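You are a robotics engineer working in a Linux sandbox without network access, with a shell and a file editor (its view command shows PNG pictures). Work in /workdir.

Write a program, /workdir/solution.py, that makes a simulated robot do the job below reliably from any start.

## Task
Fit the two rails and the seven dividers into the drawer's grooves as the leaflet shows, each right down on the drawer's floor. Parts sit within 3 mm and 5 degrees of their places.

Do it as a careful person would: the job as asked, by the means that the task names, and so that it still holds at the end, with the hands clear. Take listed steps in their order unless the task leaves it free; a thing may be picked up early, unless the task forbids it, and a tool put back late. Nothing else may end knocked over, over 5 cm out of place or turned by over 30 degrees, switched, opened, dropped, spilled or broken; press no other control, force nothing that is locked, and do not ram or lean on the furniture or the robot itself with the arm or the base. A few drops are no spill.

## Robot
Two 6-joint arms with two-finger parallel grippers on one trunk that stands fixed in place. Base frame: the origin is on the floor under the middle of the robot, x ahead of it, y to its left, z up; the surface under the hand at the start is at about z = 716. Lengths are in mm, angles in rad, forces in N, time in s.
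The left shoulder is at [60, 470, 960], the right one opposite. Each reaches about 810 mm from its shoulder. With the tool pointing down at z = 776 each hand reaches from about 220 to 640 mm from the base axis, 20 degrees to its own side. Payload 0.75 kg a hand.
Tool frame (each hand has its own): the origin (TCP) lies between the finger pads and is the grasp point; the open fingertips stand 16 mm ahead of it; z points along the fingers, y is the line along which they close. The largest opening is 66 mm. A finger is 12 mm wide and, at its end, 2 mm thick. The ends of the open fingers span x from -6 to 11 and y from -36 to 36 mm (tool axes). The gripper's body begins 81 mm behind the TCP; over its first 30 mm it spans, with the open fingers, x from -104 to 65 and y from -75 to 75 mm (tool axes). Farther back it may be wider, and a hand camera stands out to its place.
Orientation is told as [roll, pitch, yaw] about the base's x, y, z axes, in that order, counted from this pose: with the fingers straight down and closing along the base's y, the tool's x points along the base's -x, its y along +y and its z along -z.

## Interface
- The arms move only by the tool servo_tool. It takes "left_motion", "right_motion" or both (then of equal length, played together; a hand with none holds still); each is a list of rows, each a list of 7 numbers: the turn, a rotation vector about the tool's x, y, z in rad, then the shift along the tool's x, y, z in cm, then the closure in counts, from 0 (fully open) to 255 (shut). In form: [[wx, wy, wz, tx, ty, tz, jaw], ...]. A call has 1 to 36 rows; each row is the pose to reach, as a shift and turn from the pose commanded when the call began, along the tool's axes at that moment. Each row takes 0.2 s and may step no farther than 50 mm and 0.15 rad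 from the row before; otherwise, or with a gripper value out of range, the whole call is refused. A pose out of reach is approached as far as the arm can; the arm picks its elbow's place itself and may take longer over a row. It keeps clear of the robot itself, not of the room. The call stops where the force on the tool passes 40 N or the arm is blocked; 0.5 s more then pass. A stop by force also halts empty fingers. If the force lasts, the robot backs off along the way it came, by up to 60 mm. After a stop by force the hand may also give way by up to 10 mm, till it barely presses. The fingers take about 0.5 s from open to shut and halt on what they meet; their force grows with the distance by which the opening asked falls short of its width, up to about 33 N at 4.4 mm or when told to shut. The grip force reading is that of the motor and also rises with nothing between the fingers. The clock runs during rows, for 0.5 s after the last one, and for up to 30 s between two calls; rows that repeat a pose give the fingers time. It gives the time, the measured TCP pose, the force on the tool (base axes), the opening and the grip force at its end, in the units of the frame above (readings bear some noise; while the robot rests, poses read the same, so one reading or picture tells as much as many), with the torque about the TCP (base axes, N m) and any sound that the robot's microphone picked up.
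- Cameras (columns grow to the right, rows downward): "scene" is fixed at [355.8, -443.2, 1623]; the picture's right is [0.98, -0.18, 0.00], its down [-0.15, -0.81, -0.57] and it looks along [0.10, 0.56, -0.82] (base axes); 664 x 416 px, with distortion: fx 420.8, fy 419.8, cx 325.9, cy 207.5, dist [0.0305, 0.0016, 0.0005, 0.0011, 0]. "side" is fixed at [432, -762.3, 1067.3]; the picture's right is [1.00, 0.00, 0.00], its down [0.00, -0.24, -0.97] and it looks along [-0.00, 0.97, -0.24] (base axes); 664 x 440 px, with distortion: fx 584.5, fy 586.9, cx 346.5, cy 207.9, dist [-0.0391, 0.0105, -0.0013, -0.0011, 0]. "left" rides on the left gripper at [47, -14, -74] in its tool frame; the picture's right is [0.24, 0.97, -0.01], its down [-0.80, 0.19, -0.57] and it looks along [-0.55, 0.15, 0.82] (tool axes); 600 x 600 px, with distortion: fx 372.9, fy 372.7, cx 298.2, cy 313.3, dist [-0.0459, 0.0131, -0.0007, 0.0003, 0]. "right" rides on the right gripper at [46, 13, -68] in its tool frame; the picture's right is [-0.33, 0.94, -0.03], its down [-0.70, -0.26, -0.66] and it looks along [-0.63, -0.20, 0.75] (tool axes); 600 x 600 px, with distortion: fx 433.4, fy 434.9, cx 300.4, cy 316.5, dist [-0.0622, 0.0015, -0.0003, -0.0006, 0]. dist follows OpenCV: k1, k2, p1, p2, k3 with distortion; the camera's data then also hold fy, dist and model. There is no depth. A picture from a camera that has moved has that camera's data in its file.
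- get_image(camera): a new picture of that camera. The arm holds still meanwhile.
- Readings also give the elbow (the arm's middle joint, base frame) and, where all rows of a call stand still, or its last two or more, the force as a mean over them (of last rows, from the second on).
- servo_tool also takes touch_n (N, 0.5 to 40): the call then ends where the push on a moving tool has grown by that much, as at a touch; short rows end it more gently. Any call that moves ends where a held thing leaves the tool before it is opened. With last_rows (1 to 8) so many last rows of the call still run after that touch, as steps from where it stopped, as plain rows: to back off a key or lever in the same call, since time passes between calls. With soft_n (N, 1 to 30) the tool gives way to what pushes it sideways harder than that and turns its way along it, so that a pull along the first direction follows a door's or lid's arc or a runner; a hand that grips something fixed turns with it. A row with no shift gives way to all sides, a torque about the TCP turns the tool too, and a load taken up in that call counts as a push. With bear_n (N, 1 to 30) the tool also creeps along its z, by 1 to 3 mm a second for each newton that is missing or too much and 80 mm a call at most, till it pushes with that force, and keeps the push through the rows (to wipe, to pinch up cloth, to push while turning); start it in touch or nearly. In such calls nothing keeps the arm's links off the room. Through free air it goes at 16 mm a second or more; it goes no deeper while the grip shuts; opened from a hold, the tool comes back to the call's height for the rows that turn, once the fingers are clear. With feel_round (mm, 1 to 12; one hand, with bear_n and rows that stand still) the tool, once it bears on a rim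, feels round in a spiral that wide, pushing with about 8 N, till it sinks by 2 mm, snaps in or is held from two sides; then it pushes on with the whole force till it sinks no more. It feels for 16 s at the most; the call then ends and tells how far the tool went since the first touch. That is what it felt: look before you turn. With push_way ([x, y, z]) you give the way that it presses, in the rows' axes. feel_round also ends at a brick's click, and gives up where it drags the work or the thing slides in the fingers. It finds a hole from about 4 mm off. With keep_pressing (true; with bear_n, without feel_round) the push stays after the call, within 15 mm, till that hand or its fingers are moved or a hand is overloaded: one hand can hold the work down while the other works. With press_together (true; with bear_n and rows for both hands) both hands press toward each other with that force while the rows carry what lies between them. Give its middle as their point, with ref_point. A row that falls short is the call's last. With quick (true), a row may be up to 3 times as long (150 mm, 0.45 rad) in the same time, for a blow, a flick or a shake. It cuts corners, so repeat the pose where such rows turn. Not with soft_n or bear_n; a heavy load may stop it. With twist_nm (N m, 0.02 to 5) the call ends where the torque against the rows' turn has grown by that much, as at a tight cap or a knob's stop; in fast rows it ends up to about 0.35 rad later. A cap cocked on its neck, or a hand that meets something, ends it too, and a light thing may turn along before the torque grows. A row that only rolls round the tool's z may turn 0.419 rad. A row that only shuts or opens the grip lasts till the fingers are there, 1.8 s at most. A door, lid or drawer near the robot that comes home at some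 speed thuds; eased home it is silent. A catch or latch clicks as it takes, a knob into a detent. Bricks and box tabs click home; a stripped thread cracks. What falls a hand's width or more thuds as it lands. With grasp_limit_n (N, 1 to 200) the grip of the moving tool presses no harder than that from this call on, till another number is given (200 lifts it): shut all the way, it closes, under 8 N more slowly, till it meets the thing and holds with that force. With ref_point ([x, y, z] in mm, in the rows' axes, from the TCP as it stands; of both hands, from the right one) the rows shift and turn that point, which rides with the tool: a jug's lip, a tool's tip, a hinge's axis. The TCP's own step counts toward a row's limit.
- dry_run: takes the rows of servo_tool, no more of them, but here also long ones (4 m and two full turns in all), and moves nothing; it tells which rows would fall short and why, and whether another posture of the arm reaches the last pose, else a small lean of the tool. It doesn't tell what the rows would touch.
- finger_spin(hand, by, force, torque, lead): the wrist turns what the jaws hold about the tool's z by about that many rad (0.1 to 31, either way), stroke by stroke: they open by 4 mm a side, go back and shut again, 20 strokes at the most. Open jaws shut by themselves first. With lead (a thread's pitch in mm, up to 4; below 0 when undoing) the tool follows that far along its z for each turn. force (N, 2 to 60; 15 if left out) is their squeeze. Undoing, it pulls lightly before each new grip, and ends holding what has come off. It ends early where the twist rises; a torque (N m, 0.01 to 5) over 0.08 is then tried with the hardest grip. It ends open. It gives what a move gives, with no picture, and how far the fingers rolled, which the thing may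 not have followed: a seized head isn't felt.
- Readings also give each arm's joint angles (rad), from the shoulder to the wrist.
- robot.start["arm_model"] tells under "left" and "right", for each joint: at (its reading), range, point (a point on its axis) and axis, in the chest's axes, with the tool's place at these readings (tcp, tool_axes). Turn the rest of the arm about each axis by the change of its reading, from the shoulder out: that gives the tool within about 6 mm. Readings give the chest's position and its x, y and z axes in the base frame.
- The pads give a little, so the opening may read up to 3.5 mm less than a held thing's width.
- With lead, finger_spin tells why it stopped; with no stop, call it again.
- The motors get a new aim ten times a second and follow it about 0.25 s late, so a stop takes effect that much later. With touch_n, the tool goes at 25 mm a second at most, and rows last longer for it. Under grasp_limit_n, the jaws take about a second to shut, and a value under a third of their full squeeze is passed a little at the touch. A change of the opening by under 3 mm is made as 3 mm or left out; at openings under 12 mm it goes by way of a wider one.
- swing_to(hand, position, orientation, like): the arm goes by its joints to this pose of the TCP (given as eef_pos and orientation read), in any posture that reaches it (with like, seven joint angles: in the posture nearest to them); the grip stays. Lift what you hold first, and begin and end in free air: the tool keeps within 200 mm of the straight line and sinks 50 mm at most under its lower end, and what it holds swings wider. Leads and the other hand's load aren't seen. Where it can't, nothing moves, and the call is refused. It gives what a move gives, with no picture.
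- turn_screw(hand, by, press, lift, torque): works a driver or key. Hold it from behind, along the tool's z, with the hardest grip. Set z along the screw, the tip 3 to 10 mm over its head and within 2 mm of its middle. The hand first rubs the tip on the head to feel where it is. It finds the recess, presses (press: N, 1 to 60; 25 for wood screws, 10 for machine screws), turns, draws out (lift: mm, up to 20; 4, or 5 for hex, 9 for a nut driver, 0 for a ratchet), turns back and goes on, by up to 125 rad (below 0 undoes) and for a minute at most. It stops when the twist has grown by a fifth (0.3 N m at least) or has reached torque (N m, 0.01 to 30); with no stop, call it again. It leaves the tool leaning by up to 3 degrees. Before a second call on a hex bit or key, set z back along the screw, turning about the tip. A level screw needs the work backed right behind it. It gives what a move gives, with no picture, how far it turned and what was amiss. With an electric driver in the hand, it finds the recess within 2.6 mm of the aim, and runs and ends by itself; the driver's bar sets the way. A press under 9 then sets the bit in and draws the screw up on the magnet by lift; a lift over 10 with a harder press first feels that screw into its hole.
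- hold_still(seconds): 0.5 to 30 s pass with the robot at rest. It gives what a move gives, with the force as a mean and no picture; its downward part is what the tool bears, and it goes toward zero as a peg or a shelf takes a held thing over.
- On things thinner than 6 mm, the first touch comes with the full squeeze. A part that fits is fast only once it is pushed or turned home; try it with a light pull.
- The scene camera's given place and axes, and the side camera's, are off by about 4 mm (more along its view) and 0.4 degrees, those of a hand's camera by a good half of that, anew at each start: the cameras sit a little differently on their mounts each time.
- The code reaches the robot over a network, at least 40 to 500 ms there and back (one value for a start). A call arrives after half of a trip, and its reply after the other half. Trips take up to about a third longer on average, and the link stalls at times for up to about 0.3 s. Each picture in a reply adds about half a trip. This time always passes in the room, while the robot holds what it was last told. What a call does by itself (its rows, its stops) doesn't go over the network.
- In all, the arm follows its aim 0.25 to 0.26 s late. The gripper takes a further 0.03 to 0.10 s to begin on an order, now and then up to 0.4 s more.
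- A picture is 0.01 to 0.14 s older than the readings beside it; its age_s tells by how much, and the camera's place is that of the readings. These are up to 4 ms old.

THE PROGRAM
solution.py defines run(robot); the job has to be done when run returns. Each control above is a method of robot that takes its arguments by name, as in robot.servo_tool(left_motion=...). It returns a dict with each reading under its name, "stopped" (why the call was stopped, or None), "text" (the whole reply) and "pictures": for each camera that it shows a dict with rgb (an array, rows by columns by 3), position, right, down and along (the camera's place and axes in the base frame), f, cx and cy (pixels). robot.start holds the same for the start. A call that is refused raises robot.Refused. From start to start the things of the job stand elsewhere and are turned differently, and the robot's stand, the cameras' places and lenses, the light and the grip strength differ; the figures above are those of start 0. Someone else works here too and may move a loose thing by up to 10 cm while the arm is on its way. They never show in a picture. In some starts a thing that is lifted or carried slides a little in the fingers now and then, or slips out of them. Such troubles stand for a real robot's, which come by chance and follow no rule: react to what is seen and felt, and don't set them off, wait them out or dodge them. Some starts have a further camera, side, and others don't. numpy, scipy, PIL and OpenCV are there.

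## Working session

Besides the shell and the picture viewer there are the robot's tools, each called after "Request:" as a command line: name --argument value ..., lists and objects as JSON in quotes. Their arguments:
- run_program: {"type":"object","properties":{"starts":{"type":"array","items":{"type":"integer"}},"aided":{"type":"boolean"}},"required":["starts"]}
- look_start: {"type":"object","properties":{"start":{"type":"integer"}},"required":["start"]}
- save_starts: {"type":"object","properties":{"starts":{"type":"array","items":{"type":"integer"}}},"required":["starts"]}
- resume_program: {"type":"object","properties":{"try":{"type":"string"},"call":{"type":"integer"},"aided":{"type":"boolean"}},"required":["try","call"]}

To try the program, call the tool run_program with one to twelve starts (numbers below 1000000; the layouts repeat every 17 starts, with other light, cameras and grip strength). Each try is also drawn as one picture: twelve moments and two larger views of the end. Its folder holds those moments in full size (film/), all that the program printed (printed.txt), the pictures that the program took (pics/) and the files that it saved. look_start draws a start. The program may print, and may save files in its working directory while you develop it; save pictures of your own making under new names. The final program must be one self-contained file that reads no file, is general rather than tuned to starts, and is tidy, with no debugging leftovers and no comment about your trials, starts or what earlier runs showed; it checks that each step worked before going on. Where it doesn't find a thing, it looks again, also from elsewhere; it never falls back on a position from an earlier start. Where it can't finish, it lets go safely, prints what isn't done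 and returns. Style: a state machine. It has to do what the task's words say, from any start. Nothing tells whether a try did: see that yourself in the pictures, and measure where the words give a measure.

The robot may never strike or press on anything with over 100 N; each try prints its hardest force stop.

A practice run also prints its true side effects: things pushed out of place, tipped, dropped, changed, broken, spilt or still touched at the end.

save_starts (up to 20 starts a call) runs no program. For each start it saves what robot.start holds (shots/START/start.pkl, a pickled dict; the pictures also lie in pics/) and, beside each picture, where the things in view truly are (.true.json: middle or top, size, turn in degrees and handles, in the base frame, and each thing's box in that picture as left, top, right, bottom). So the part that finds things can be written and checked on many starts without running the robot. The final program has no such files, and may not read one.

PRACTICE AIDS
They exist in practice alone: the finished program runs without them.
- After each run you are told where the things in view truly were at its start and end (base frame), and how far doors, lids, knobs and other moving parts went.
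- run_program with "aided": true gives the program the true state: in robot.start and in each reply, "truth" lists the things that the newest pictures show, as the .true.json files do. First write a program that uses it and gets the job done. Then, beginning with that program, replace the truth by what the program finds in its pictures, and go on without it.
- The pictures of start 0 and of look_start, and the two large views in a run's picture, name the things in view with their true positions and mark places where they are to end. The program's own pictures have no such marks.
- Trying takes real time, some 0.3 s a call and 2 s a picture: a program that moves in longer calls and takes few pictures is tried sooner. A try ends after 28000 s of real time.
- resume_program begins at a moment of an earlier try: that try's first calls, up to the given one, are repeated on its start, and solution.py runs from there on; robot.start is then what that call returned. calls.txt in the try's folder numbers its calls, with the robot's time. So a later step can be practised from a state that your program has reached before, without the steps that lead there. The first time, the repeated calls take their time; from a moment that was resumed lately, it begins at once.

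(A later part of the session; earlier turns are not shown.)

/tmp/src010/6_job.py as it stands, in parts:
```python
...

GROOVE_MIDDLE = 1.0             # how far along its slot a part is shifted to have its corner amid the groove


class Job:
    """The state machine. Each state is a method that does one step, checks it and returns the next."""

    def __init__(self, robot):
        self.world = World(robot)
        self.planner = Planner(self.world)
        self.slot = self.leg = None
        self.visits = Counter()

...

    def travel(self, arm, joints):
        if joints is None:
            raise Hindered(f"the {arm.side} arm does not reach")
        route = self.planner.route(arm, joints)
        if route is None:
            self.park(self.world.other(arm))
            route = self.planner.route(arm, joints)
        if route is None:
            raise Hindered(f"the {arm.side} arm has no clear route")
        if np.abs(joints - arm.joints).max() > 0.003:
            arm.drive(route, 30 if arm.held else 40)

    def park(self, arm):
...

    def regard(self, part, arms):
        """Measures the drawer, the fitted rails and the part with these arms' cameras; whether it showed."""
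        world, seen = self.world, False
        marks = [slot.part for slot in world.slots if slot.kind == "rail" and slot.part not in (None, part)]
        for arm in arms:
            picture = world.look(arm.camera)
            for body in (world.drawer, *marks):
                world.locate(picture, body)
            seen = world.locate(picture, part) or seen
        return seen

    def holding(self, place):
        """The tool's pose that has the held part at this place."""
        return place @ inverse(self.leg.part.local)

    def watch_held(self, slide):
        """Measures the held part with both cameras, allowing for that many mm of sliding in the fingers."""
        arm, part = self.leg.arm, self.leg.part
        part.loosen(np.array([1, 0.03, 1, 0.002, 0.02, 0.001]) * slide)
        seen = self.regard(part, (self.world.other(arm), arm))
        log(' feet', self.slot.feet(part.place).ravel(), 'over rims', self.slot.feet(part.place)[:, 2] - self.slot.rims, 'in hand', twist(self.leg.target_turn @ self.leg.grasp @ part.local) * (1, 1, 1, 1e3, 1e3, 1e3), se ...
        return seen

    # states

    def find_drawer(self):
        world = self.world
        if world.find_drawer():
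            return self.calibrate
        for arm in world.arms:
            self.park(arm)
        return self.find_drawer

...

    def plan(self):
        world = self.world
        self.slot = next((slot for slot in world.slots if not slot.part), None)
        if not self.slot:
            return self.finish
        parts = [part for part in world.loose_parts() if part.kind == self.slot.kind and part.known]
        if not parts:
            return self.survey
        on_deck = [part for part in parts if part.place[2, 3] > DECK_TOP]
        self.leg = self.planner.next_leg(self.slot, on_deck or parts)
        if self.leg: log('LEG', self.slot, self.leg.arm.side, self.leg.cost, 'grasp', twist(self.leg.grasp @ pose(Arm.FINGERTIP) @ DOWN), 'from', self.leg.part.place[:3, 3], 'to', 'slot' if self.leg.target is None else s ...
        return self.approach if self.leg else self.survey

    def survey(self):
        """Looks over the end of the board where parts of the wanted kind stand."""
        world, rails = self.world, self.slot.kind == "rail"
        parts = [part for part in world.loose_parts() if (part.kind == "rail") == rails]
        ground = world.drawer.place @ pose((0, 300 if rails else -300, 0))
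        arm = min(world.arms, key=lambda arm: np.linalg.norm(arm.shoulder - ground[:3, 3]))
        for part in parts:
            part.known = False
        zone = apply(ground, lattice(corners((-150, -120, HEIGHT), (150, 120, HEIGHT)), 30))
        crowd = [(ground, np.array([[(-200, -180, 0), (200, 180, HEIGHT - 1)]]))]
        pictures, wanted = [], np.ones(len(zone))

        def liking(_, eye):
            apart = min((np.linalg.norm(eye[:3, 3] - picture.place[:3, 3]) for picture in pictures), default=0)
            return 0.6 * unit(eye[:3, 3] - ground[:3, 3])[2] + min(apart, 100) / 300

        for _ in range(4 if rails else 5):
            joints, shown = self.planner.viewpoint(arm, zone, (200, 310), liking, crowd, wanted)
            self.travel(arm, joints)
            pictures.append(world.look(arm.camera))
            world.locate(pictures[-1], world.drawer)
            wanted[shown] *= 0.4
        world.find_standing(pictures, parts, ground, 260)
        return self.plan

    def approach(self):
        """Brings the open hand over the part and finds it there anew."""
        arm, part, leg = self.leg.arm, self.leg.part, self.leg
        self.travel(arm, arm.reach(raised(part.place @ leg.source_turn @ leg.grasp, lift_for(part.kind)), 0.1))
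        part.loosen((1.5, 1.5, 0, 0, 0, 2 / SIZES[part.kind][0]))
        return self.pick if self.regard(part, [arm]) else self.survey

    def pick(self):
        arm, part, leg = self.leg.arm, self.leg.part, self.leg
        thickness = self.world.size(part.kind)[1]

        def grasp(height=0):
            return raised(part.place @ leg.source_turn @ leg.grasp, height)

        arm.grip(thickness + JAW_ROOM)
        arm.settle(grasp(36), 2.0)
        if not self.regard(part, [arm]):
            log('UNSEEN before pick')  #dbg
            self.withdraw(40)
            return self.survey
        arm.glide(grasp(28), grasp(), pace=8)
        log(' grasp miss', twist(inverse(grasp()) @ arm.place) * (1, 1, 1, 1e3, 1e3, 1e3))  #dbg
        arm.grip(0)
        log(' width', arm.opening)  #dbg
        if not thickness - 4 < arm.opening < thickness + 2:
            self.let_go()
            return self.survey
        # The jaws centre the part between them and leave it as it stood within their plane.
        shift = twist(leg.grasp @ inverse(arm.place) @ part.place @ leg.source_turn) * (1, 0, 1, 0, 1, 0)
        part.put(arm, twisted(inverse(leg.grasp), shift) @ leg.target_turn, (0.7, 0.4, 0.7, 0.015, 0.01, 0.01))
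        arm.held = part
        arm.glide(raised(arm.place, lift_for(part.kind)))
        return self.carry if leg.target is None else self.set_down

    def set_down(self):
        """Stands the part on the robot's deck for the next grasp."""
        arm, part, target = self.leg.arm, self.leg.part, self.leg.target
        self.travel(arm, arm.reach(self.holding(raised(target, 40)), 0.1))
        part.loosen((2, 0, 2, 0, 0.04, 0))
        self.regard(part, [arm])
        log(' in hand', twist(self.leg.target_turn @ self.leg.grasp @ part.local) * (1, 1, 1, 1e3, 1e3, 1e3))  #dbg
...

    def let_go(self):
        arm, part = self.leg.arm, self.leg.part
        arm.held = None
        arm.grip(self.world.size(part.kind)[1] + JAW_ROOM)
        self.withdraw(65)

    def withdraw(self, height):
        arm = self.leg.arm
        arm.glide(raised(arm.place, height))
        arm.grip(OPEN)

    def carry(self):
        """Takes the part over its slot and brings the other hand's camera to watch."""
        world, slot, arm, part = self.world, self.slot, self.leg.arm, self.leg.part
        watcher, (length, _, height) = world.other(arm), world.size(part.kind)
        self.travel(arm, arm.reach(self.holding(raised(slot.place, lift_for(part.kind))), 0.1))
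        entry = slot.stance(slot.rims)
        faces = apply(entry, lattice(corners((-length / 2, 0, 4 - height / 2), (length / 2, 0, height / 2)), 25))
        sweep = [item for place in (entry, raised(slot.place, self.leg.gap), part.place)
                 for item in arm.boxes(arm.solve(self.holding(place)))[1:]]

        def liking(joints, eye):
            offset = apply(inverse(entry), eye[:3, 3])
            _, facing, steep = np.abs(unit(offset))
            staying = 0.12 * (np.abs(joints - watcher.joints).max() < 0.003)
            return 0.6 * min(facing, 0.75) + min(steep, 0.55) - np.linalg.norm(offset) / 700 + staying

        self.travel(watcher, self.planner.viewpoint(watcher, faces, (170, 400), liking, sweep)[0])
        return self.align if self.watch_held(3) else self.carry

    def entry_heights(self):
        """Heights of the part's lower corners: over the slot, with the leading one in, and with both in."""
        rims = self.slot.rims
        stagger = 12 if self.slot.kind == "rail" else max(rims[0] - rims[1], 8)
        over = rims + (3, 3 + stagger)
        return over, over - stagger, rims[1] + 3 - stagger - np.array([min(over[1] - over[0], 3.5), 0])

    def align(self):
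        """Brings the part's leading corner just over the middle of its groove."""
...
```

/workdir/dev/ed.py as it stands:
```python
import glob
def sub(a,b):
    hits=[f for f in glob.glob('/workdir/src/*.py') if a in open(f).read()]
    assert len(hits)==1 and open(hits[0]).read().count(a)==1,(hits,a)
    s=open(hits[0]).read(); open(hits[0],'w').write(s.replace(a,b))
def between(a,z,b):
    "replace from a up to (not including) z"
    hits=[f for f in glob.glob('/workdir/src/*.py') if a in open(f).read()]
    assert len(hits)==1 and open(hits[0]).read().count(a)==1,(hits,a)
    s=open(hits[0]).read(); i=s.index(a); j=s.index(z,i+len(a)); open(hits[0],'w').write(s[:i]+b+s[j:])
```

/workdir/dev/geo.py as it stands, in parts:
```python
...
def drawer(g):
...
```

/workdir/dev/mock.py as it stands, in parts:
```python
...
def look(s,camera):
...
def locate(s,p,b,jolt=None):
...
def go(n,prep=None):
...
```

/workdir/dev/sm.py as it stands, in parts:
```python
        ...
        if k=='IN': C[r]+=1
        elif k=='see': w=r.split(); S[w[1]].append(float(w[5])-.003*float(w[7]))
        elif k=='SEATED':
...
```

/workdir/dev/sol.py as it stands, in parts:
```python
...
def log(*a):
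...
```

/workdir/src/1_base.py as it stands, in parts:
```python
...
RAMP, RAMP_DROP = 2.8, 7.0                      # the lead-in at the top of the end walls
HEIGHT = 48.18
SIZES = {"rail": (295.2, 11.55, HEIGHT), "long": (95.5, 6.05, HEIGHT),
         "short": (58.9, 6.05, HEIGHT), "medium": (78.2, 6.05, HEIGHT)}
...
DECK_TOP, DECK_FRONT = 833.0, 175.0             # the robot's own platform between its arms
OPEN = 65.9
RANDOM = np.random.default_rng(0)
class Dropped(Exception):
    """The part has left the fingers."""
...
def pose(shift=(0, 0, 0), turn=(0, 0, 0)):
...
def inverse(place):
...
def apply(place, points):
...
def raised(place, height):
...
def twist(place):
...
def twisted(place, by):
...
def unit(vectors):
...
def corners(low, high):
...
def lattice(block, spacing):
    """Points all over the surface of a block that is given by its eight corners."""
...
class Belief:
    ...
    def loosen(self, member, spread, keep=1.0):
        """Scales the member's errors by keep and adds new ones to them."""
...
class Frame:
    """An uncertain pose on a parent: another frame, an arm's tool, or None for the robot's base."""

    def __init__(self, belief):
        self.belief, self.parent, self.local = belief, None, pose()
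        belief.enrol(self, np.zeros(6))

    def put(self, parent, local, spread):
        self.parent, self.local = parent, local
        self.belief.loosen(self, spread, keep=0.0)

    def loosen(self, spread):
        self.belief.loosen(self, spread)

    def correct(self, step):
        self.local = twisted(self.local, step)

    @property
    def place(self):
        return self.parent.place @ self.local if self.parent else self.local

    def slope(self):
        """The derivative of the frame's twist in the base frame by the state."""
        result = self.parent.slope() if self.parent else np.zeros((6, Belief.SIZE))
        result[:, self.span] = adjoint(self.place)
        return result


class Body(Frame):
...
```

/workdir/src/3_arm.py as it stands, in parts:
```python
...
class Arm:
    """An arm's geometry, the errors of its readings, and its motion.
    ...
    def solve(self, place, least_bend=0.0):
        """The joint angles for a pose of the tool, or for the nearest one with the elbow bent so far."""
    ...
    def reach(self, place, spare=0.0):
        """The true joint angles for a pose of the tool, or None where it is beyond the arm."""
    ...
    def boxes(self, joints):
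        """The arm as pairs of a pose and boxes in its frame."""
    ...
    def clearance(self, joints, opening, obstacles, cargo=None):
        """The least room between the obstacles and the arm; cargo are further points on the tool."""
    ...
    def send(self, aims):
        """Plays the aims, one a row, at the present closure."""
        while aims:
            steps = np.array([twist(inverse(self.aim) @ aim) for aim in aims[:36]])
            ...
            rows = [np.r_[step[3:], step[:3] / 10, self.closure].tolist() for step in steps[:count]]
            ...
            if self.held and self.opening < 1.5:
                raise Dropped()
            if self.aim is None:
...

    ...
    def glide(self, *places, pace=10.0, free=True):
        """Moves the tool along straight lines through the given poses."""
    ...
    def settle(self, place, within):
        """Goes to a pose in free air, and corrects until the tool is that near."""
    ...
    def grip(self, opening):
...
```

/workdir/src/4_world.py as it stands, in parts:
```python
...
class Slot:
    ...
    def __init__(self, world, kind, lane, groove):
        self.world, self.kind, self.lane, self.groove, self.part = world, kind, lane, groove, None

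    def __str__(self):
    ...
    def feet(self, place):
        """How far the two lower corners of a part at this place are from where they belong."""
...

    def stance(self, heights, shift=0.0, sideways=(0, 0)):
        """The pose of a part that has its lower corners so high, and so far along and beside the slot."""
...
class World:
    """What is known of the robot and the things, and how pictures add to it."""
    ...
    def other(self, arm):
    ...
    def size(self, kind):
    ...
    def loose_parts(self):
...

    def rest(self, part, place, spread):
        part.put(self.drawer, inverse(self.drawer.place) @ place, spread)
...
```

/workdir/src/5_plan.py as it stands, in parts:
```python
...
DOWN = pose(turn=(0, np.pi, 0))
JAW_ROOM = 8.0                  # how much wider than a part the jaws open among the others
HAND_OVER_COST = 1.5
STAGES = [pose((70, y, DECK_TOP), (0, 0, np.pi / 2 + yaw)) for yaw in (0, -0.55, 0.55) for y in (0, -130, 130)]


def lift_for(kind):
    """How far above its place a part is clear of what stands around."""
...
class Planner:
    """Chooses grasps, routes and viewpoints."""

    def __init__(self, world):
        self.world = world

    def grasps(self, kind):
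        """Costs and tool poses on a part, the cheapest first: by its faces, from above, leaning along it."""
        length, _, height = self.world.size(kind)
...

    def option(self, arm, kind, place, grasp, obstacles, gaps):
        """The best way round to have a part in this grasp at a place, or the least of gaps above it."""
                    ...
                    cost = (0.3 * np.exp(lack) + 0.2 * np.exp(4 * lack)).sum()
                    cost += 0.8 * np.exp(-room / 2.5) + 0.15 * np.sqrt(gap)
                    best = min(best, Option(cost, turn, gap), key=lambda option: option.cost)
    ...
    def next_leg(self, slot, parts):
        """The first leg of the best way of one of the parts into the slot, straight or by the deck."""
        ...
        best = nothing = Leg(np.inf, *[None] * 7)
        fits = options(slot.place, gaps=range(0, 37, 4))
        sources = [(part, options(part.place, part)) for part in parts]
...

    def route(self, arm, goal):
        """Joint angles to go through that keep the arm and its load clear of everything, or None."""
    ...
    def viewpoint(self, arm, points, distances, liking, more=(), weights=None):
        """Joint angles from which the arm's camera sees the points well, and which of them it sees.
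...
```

```bash
cd /workdir && cat > /tmp/e3.py <<'E'
from ed import *
between('    def grasps(self, kind):','    def option(','''    def grasps(self, kind, depths=(26, 20, 15, 10)):
        """Costs and tool poses on a part, the cheapest first: by its faces, from above, leaning along it."""
        length, _, height = self.world.size(kind)
        offsets = (*np.linspace(13 - length / 2, length / 2 - 13, 5), 8 - length / 2)
        result = []
        for lean, offset, depth in itertools.product(np.arange(-0.48, 1.15, 0.08),
                                                     RAIL_GRIPS if kind == "rail" else offsets, depths):
            tool = pose((offset, 0, height / 2 - depth), (0, -lean, 0)) @ DOWN @ pose(-Arm.FINGERTIP)
            cost = 1.5 * lean ** 2 + 2 * (offset / length) ** 2 + 12 * (offset / length) ** 4 + 0.003 * (26 - depth) ** 2
            result.append((cost + self.whim * RANDOM.random(), tool))
        return sorted(result, key=lambda grasp: grasp[0])

''')
sub('''    def __init__(self, world):
        self.world = world

    def grasps''','''    def __init__(self, world):
        self.world = world
        self.whim = 0.0         # a random share in the costs, so that a second attempt differs from the first

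    def grasps''')
sub('HAND_OVER_COST = 1.5\n','HAND_OVER_COST = 1.5\nRAIL_GRIPS = (-30, -18, 20, 30)  # places along a rail that lie between its grooves\n')
sub('gaps=range(0, 37, 4)','gaps=range(0, 41, 4)')
sub('''    def route(self, arm, goal):''','''    def touch(self, slot):
        """An arm, and its tool's pose with the fingertips on a part in this slot; or None."""
        obstacles, best = self.world.obstacles(slot.part), (np.inf, None)
        for (cost, grasp), arm in itertools.product(self.grasps(slot.kind, depths=(0,)), self.world.arms):
            if cost < best[0]:
                option = self.option(arm, slot.kind, slot.place, grasp, obstacles, range(0, 31, 3))
                if cost + option.cost + option.gap < best[0]:
                    best = cost + option.cost + option.gap, (arm, raised(slot.place @ option.turn @ grasp, option.gap))
        return best[1]

    def route(self, arm, goal):''')
between('class Job:','    def travel(','''NUDGE = np.array([3, 3, 1, 0.01, 0.005, 0.04])      # how far a standing part may be from where it was seen
SLIDE = np.array([4, 0.4, 6, 0.02, 0.06, 0.02])     # how far a part may slide in the fingers
PROUD = np.array([0.3, 0.3, 5, 0.01, 0.02, 0])      # how far a part may stand out of its grooves


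class Job:
    """The state machine. Each state is a method that does one step, checks it and returns the next."""

    PATIENCE = 8                # how often a state may be entered for one slot

    def __init__(self, robot):
        self.world = World(robot)
        self.planner = Planner(self.world)
        self.slot = self.leg = self.source = None
        self.visits = Counter()

    def run(self):
        state = self.find_drawer
        while state:
            log('STATE', state.__name__, self.slot)  #dbg
            self.visits[state, self.slot] += 1
            if self.tries(state) > self.PATIENCE:
                state = self.give_up
            try:
                state = state()
            except (Dropped, Hindered) as trouble:
                print(trouble)
                log('TROUBLE', trouble)  #dbg
                remedy = self.note_drop if isinstance(trouble, Dropped) else self.back_off
                state = {self.give_up: self.finish, self.finish: self.report}.get(state, remedy)

    # helpers

    def tries(self, state):
        return self.visits[state, self.slot]

''')
sub('raise Dropped()','raise Dropped(f"the {self.held.kind} part slipped out of the {self.side} hand")')
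between('    def regard(self, part, arms):','    def holding(','''    def regard(self, part, arms, jolt):
        """Measures the drawer, the fitted rails and the part with these arms' cameras; whether it showed."""
        world, seen = self.world, False
        marks = [slot.part for slot in world.slots if slot.kind == "rail" and slot.part not in (None, part)]
        for arm in arms:
            picture = world.look(arm.camera)
            for body in (world.drawer, *marks):
                world.locate(picture, body)
            seen = world.locate(picture, part, jolt) or seen
        return seen

    def glance(self, jolt):
        """Measures the part in work with the working hand's camera; whether it showed."""
        return self.world.locate(self.world.look(self.leg.arm.camera), self.leg.part, jolt)

''')
between('    def watch_held(','        log(\' feet\'','''    def watch_held(self):
        """Measures the held part with both hands' cameras; whether it showed."""
        arm, part = self.leg.arm, self.leg.part
        part.loosen((0.4, 0.05, 0.4, 0.005, 0.008, 0.25 / SIZES[part.kind][0]))
        self.world.drawer.loosen((0.1, 0.1, 0, 0, 0, 0.0003))
        seen = self.regard(part, (self.world.other(arm), arm), SLIDE)
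''')
sub('''    # states
''','''    def let_go(self):
        arm, part = self.leg.arm, self.leg.part
        arm.held = None
        arm.grip(self.world.size(part.kind)[1] + JAW_ROOM)
        self.withdraw(arm, 65)

    def withdraw(self, arm, height):
        arm.glide(raised(arm.place, height))
        arm.grip(OPEN)

    def stand_at(self, target):
        """Stands the held part on a level surface."""
        arm, part = self.leg.arm, self.leg.part
        self.travel(arm, arm.reach(self.holding(raised(target, 60))))
        part.loosen((0.5, 0, 0.5, 0, 0.01, 0))
        self.glance(SLIDE)
        log(' in hand', twist(self.leg.target_turn @ self.leg.grasp @ part.local) * (1, 1, 1, 1e3, 1e3, 1e3))  #dbg
        arm.settle(self.holding(raised(target, 6)), 1.0)
        arm.glide(self.holding(raised(target, -3)), pace=3, free=False)
        log(' set down', twist(inverse(target) @ part.place) * (1, 1, 1, 1e3, 1e3, 1e3))  #dbg
        part.put(None, twisted(target, twist(inverse(target) @ part.place) * (1, 1, 0, 0, 0, 1)),
                 (1.5, 1.5, 0.7, 0.003, 0.001, 0.02))
        self.let_go()

    def bring_to_watch(self, watcher, place, hindrances=(), staying=0.0):
        """Points a hand's camera at the face of a part of the present kind at this place."""
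        def liking(joints, eye):
            offset = apply(inverse(place), eye[:3, 3])
            _, facing, steep = np.abs(unit(offset))
            near = np.abs(joints - watcher.joints).max() < (0.003 if staying > 0 else 0.5)
            return 0.6 * min(facing, 0.75) + min(steep, 0.55) - np.linalg.norm(offset) / 700 + staying * near

        half = self.world.size(self.slot.kind) / 2 * (1, 0, 1)
        face = apply(place, lattice(corners((0, 0, 4) - half, half), 25))
        self.travel(watcher, self.planner.viewpoint(watcher, face, (170, 400), liking, hindrances)[0])

    # states
''')
between('    def plan(self):','    def survey(','''    def plan(self):
        """Takes the leaflet's next step and chooses part, arm and grasp for it."""
        world = self.world
        self.slot = slot = next((slot for slot in world.slots if not slot.checked), None)
        if not slot:
            return self.inspect
        if slot.part:
            return self.check
        parts = [part for part in world.loose_parts() if part.kind == slot.kind and part.known]
        if not parts:
            return self.survey
        self.planner.whim = 0.15 * max(self.tries(self.approach) - 1, 0)
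        self.leg = self.planner.next_leg(slot, [part for part in parts if part.place[2, 3] > DECK_TOP] or parts)
        if self.leg: log('LEG', self.slot, self.leg.arm.side, self.leg.cost, 'grasp', twist(self.leg.grasp @ pose(Arm.FINGERTIP) @ DOWN), 'from', self.leg.part.place[:3, 3], 'to', 'slot' if self.leg.target is None else self.leg.target[:3, 3], 'gap', self.leg.gap)  #dbg
        return self.approach if self.leg else self.survey

''')
s=open('/workdir/src/6_job.py').read()
s=s[:s.index('    def approach(self):')]+'''    def approach(self):
        """Brings the open hand over the part and finds it there anew."""
        arm, part, leg = self.leg.arm, self.leg.part, self.leg
        self.travel(arm, arm.reach(raised(part.place @ leg.source_turn @ leg.grasp, lift_for(part.kind))))
        part.loosen((1.5, 1.5, 0.5, 0, 0, 2 / SIZES[part.kind][0]))
        if not self.glance(NUDGE):
            log('UNSEEN at approach')  #dbg
            return self.survey
        return self.pick

    def pick(self):
        """Takes hold of the part and lifts it."""
        def grasp(height=0):
            return raised(part.place @ leg.source_turn @ leg.grasp, height)

        arm, part, leg = self.leg.arm, self.leg.part, self.leg
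        thickness = self.world.size(part.kind)[1]
        arm.grip(thickness + JAW_ROOM)
        arm.settle(grasp(36), 2.0)
        part.loosen((0.5, 0.5, 0.5, 0.003, 0.003, 0.003))
        if self.glance(NUDGE) is False:
            log('UNSEEN before pick')  #dbg
            self.withdraw(arm, 40)
            return self.survey
        arm.glide(grasp(28), grasp(), pace=8)
        log(' grasp miss', twist(inverse(grasp()) @ arm.place) * (1, 1, 1, 1e3, 1e3, 1e3))  #dbg
        arm.grip(0)
        log(' width', arm.opening)  #dbg
        if not thickness - 4 < arm.opening < thickness + 2:
            log('EMPTY')  #dbg
            self.let_go()
            return self.survey
        # The jaws centre the part between them and leave it as it stood within their plane.
        shift = twist(leg.grasp @ inverse(arm.place) @ part.place @ leg.source_turn) * (1, 0, 1, 0, 1, 0)
        self.source = part.place @ leg.source_turn @ leg.target_turn
        part.put(arm, twisted(inverse(leg.grasp), shift) @ leg.target_turn, (1, 0.4, 1.5, 0.015, 0.01, 0.01))
        arm.held = part
        arm.glide(raised(arm.place, lift_for(part.kind)))
        return self.carry if leg.target is None else self.set_down

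    def set_down(self):
        """Stands the part on the robot's deck for the next grasp."""
        self.stand_at(self.leg.target)
        self.glance(NUDGE)
        return self.plan

    def carry(self):
        """Takes the part over its slot and brings the other hand's camera to watch."""
        slot, arm, part = self.slot, self.leg.arm, self.leg.part
        self.travel(arm, arm.reach(self.holding(raised(slot.place, lift_for(part.kind)))))
        entry = slot.stance(slot.rims)
        sweep = [item for place in (entry, raised(slot.place, self.leg.gap), part.place)
                 for item in arm.boxes(arm.solve(self.holding(place)))[1:]]
        self.bring_to_watch(self.world.other(arm), entry, sweep, 0.12 if self.tries(self.carry) == 1 else -0.3)
        return self.align if self.watch_held() else self.carry

    def align(self):
        """Brings the part's leading corner just over the middle of its groove."""
        slot, arm, part = self.slot, self.leg.arm, self.leg.part
        over = slot.entry_heights[0]
        arm.glide(*(self.holding(slot.stance(over + height, GROOVE_MIDDLE)) for height in (8, 2)))
        self.watch_held()
        for _ in range(3):
            miss = slot.feet(part.place)[0] - slot.feet(slot.stance(over, GROOVE_MIDDLE))[0]
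            log(' miss', miss)  #dbg
            if np.abs(miss[:2]).max() < 0.7:
                break
            arm.glide(self.holding(slot.stance(over, GROOVE_MIDDLE)))
            over = over - 0.5
        return self.enter

    def work_in(self, end, heights, shifts):
        """Lowers the part to these heights, and stirs that end if it catches; whether it is in its groove.

        The stirring goes from side to side, and along the slot from the first of the shifts to the second.
        """
        slot, arm, part = self.slot, self.leg.arm, self.leg.part
        mark = slot.rims[end] - (RAMP_DROP + 1 if end and part.kind == "rail" else 2.6)
        for sway, turns in ((0, 1), (1.5, 3), (2.5, 5), (4, 5)):
            stances = [slot.stance(heights - 1.5 * sway, shifts[beat % 2], np.array([1 - end, 1]) * sway * side)
                       for beat, side in enumerate((0, 1, -1, 0) if turns < 5 else (1, 0.5, -1, -0.5, 0.5, 0))]
            arm.glide(*map(self.holding, stances[:turns + 1]), pace=3, free=False)
            if self.watch_held() and slot.feet(part.place)[end, 2] < mark:
                log('IN', slot.kind, end, sway)  #dbg
                return True
        log('MISSED', slot.kind, end)  #dbg
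        return False

    def enter(self):
        """Sets the leading end into its groove, slides it to the groove's bottom, and sets the other end in."""
        _, one_in, both_in = self.slot.entry_heights
        if not self.work_in(0, one_in, (GROOVE_MIDDLE + 0.5, GROOVE_MIDDLE - 0.5)):
            return self.lift_out
        self.leg.arm.glide(self.holding(self.slot.stance(one_in, -1.8)), pace=3, free=False)
        log(' slid', self.slot.feet(self.leg.part.place).ravel())  #dbg
        return self.lower if self.work_in(1, both_in, (-2.0, -0.3)) else self.lift_out

    def lift_out(self):
        """Draws a part that does not go in clear of the grooves again."""
        arm, part = self.leg.arm, self.leg.part
        height = lift_for(part.kind) - self.slot.feet(part.place)[:, 2].min()
        arm.glide(raised(arm.place, height), pace=5, free=False)
        self.world.drawer.loosen((1.5, 1.5, 0, 0, 0, 0.004))
        part.loosen(SLIDE / 4)
        return self.carry

    def lower(self):
        """Slides the part down its grooves, rocks it if it sticks, and lets go."""
        slot, arm, part, gap = self.slot, self.leg.arm, self.leg.part, self.leg.gap
        arm.glide(self.holding(raised(slot.place, slot.feet(part.place)[:, 2].min() - 3)),
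                  self.holding(raised(slot.place, gap or -3)), pace=5, free=False)
        for push in (6, 12, 20, 0):
            self.watch_held()
            height = slot.feet(part.place)[:, 2].max()
            if height < (gap + 4 if gap else 1.5) or not push:
                break
            log('ROCK', slot.kind, push)  #dbg
            arm.glide(*(self.holding(raised(slot.place, max(height, gap) - push) @ pose(turn=(0, slant, 0)))
                        for slant in (0.025, -0.025, 0.02, -0.02, 0)),
                      self.holding(raised(slot.place, gap or -push)), pace=4, free=False)
        if height > gap + 20:
            log('STUCK')  #dbg
            return self.lift_out
        arm.glide(arm.place, free=False)
        self.world.seat(part, slot)
        self.let_go()
        return self.check

    def check(self):
        """Looks whether the part stands in its slot, right down on the floor."""
        world, slot = self.world, self.slot
        arms = sorted(world.arms, key=lambda arm: -np.linalg.norm(arm.place[:3, 3] - slot.place[:3, 3]))
        if self.tries(self.check) > 1:
            arms.sort(key=lambda arm: -np.linalg.norm(arm.shoulder - slot.place[:3, 3]))
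            self.park(arms[0])
            self.bring_to_watch(arms[1], raised(slot.place, HEIGHT), staying=-0.3)
        world.seat(slot.part, slot)
        seen = self.regard(slot.part, arms, PROUD * self.tries(self.check))
        log('SEATED', self.slot, self.slot.feet(slot.part.place).ravel(), seen)  #dbg
        if not seen:
            return self.press if self.tries(self.check) % 2 == 0 else self.check
        slot.checked = slot.is_down()
        return self.plan if slot.checked else self.press

    def press(self):
        """Pushes a part that stands proud down with the shut fingertips."""
        touch = self.planner.touch(self.slot)
        log('PRESS', touch is not None)  #dbg
        if touch:
            arm, tool = touch
            self.travel(arm, arm.reach(raised(tool, 60)))
            self.world.locate(self.world.look(arm.camera), self.world.drawer)
            arm.grip(1)
            arm.settle(raised(tool, 50), 1.0)
            arm.glide(raised(tool, -12), pace=5, free=False)
            log(' pressed', twist(inverse(tool) @ arm.place)[:3])  #dbg
            self.withdraw(arm, 60)
        return self.check

    def inspect(self):
        """Looks over the finished drawer with both hands, in case a later step has lifted a part."""
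        world = self.world
        tops = np.array([raised(slot.place, HEIGHT)[:3, 3] for slot in world.slots])
        for slot in world.slots:
            world.seat(slot.part, slot)
        for arm in world.arms:
            self.park(world.other(arm))
            self.travel(arm, self.planner.viewpoint(arm, tops, (240, 340), lambda _, eye: eye[2, 2] / 2)[0])
            picture = world.look(arm.camera)
            world.locate(picture, world.drawer)
            for slot in world.slots:
                world.locate(picture, slot.part, PROUD)
        for slot in world.slots:
            slot.checked = slot.is_down()
        log('inspected', np.array([slot.feet(slot.part.place)[:, 2].max() for slot in world.slots]))  #dbg
        return self.finish if all(slot.checked for slot in world.slots) else self.plan

    def back_off(self):
        """Lifts the hands clear after a motion that failed, and takes the work up again."""
        world = self.world
        for arm in world.arms:
            if arm.clearance(arm.joints, arm.opening, world.obstacles(arm.held)) < (40 if arm.held else 10):
                arm.glide(raised(arm.place, 70), free=False)
            if not arm.held:
                arm.grip(OPEN)
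        if self.leg and self.leg.arm.held:
            return self.carry if self.leg.target is None else self.set_down
        return self.plan if self.tries(self.plan) or self.slot else self.find_drawer

    def note_drop(self):
        self.leg.arm.held = None
        self.leg.part.known = False; self.leg.arm.grip(OPEN); self.world.look(self.world.fixed_cameras[0]); self.world.look(self.leg.arm.camera)  #dbg
        return self.finish

    def give_up(self):
        """Puts a part that is still in hand back where it stood."""
        if self.leg and self.leg.arm.held:
            self.leg.arm.glide(raised(self.leg.arm.place, 60), pace=5, free=False)
            self.stand_at(self.source)
        return self.finish

    def finish(self):
        for arm in self.world.arms:
            self.park(arm)
        return self.report

    def report(self):
        missing = [str(slot) for slot in self.world.slots if not slot.checked]
        print("Not done: " + ", ".join(missing) if missing else "All parts are fitted.")


def run(robot):
    Job(robot).run()
'''
open('/workdir/src/6_job.py','w').write(s)
sub('''        self.world, self.kind, self.lane, self.groove, self.part = world, kind, lane, groove, None
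''','''        self.world, self.kind, self.lane, self.groove = world, kind, lane, groove
        self.part, self.checked = None, False
''')
sub('''    @property
    def place(self):
        a, b = self.mouths''','''    @property
    def entry_heights(self):
        """Heights of a part's lower corners: over the slot, with the leading one in, and with both in."""
        rims = self.rims
        stagger = 12 if self.kind == "rail" else max(rims[0] - rims[1], 8)
        over = rims + (3, 3 + stagger)
        return over, over - stagger, rims[1] + 2 - stagger - np.array([min(over[1] - over[0], 3.5), 0])

    @property
    def place(self):
        a, b = self.mouths''')
sub('''    def stance(self''','''    def is_down(self):
        return self.feet(self.part.place)[:, 2].max() < 2.0

    def stance(self''')
sub('''    def rest(self, part, place, spread):''','''    def seat(self, part, slot):
        slot.part, length = part, SIZES[part.kind][0]
        self.rest(part, slot.place, (0.3, 0.25, 1.5, 0.006, 1 / length, 0.4 / length))

    def rest(self, part, place, spread):''')
sub('GROOVE_MIDDLE = 1.0             # how far along its slot a part is shifted to have its corner amid the groove\n\n\n','GROOVE_MIDDLE = 1.0             # how far along its slot a part is shifted to have its corner amid the groove\n')
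E
./py /tmp/e3.py && ./build && sed -i 's/S\[w\[1\]\].append(float(w\[5\])-.003\*float(w\[7\]))/S[w[1]].append(float(w[7]))/' dev/sm.py && (./py dev/mock.py 14 3 & ./py dev/mock.py 10 0; wait)
```

```text
1722 solution.py
10: All parts are fitted.
   781 s cpu 22 r2l1.94D r2r0.40 r1l1.70D r1r0.14 l2r1.60D l2l0.09 l5r0.03 s1r2.07D s1l0.56 s3r1.53 s5r0.03 m2r4.22D m2l2.68s40 m4r1.27
14: All parts are fitted.
   776 s cpu 22 r2l2.46D r2r0.89 r1l1.84D r1r0.26 l2r1.72D l2l0.19 l5r0.02 s1r2.39D s1l0.88 s3r2.65s24 s5r0.10 m2r5.32D m2l3.80s40 m4r3.15s28
3: All parts are fitted.
   690 s cpu 20 r2l1.70D r2r0.18 r1l0.47 l2r1.29 l5r0.05 s1r1.70D s1l0.19 s3r0.53 s5r0.02 m2r3.28D m2l1.74s12 m4r0.28
0: All parts are fitted.
   810 s cpu 32 r2l0.04 r1l0.04 l2r1.56D l2l0.01 l5r0.28 s1r1.69D s1l0.02 s3r1.82D s3l0.02 s5r2.16D s5l0.20 m2r1.68D m2l0.02 m4r1.67D m4l0.16
```

```bash
cd /workdir && ./py - <<'E'
from ed import *
sub('0.15 * np.sqrt(gap)','0.15 * np.sqrt(gap) + (gap / 40) ** 4')
E
./build && ./py dev/mock.py 14
```

```text
1722 solution.py
14: All parts are fitted.
   774 s cpu 25 r2l2.46D r2r0.89 r1l1.84D r1r0.26 l2r1.72D l2l0.19 l5r0.02 s1r2.39D s1l0.88 s3r2.78s24 s5r0.10 m2r6.26D m2l4.73s36 m4r3.39s28
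```

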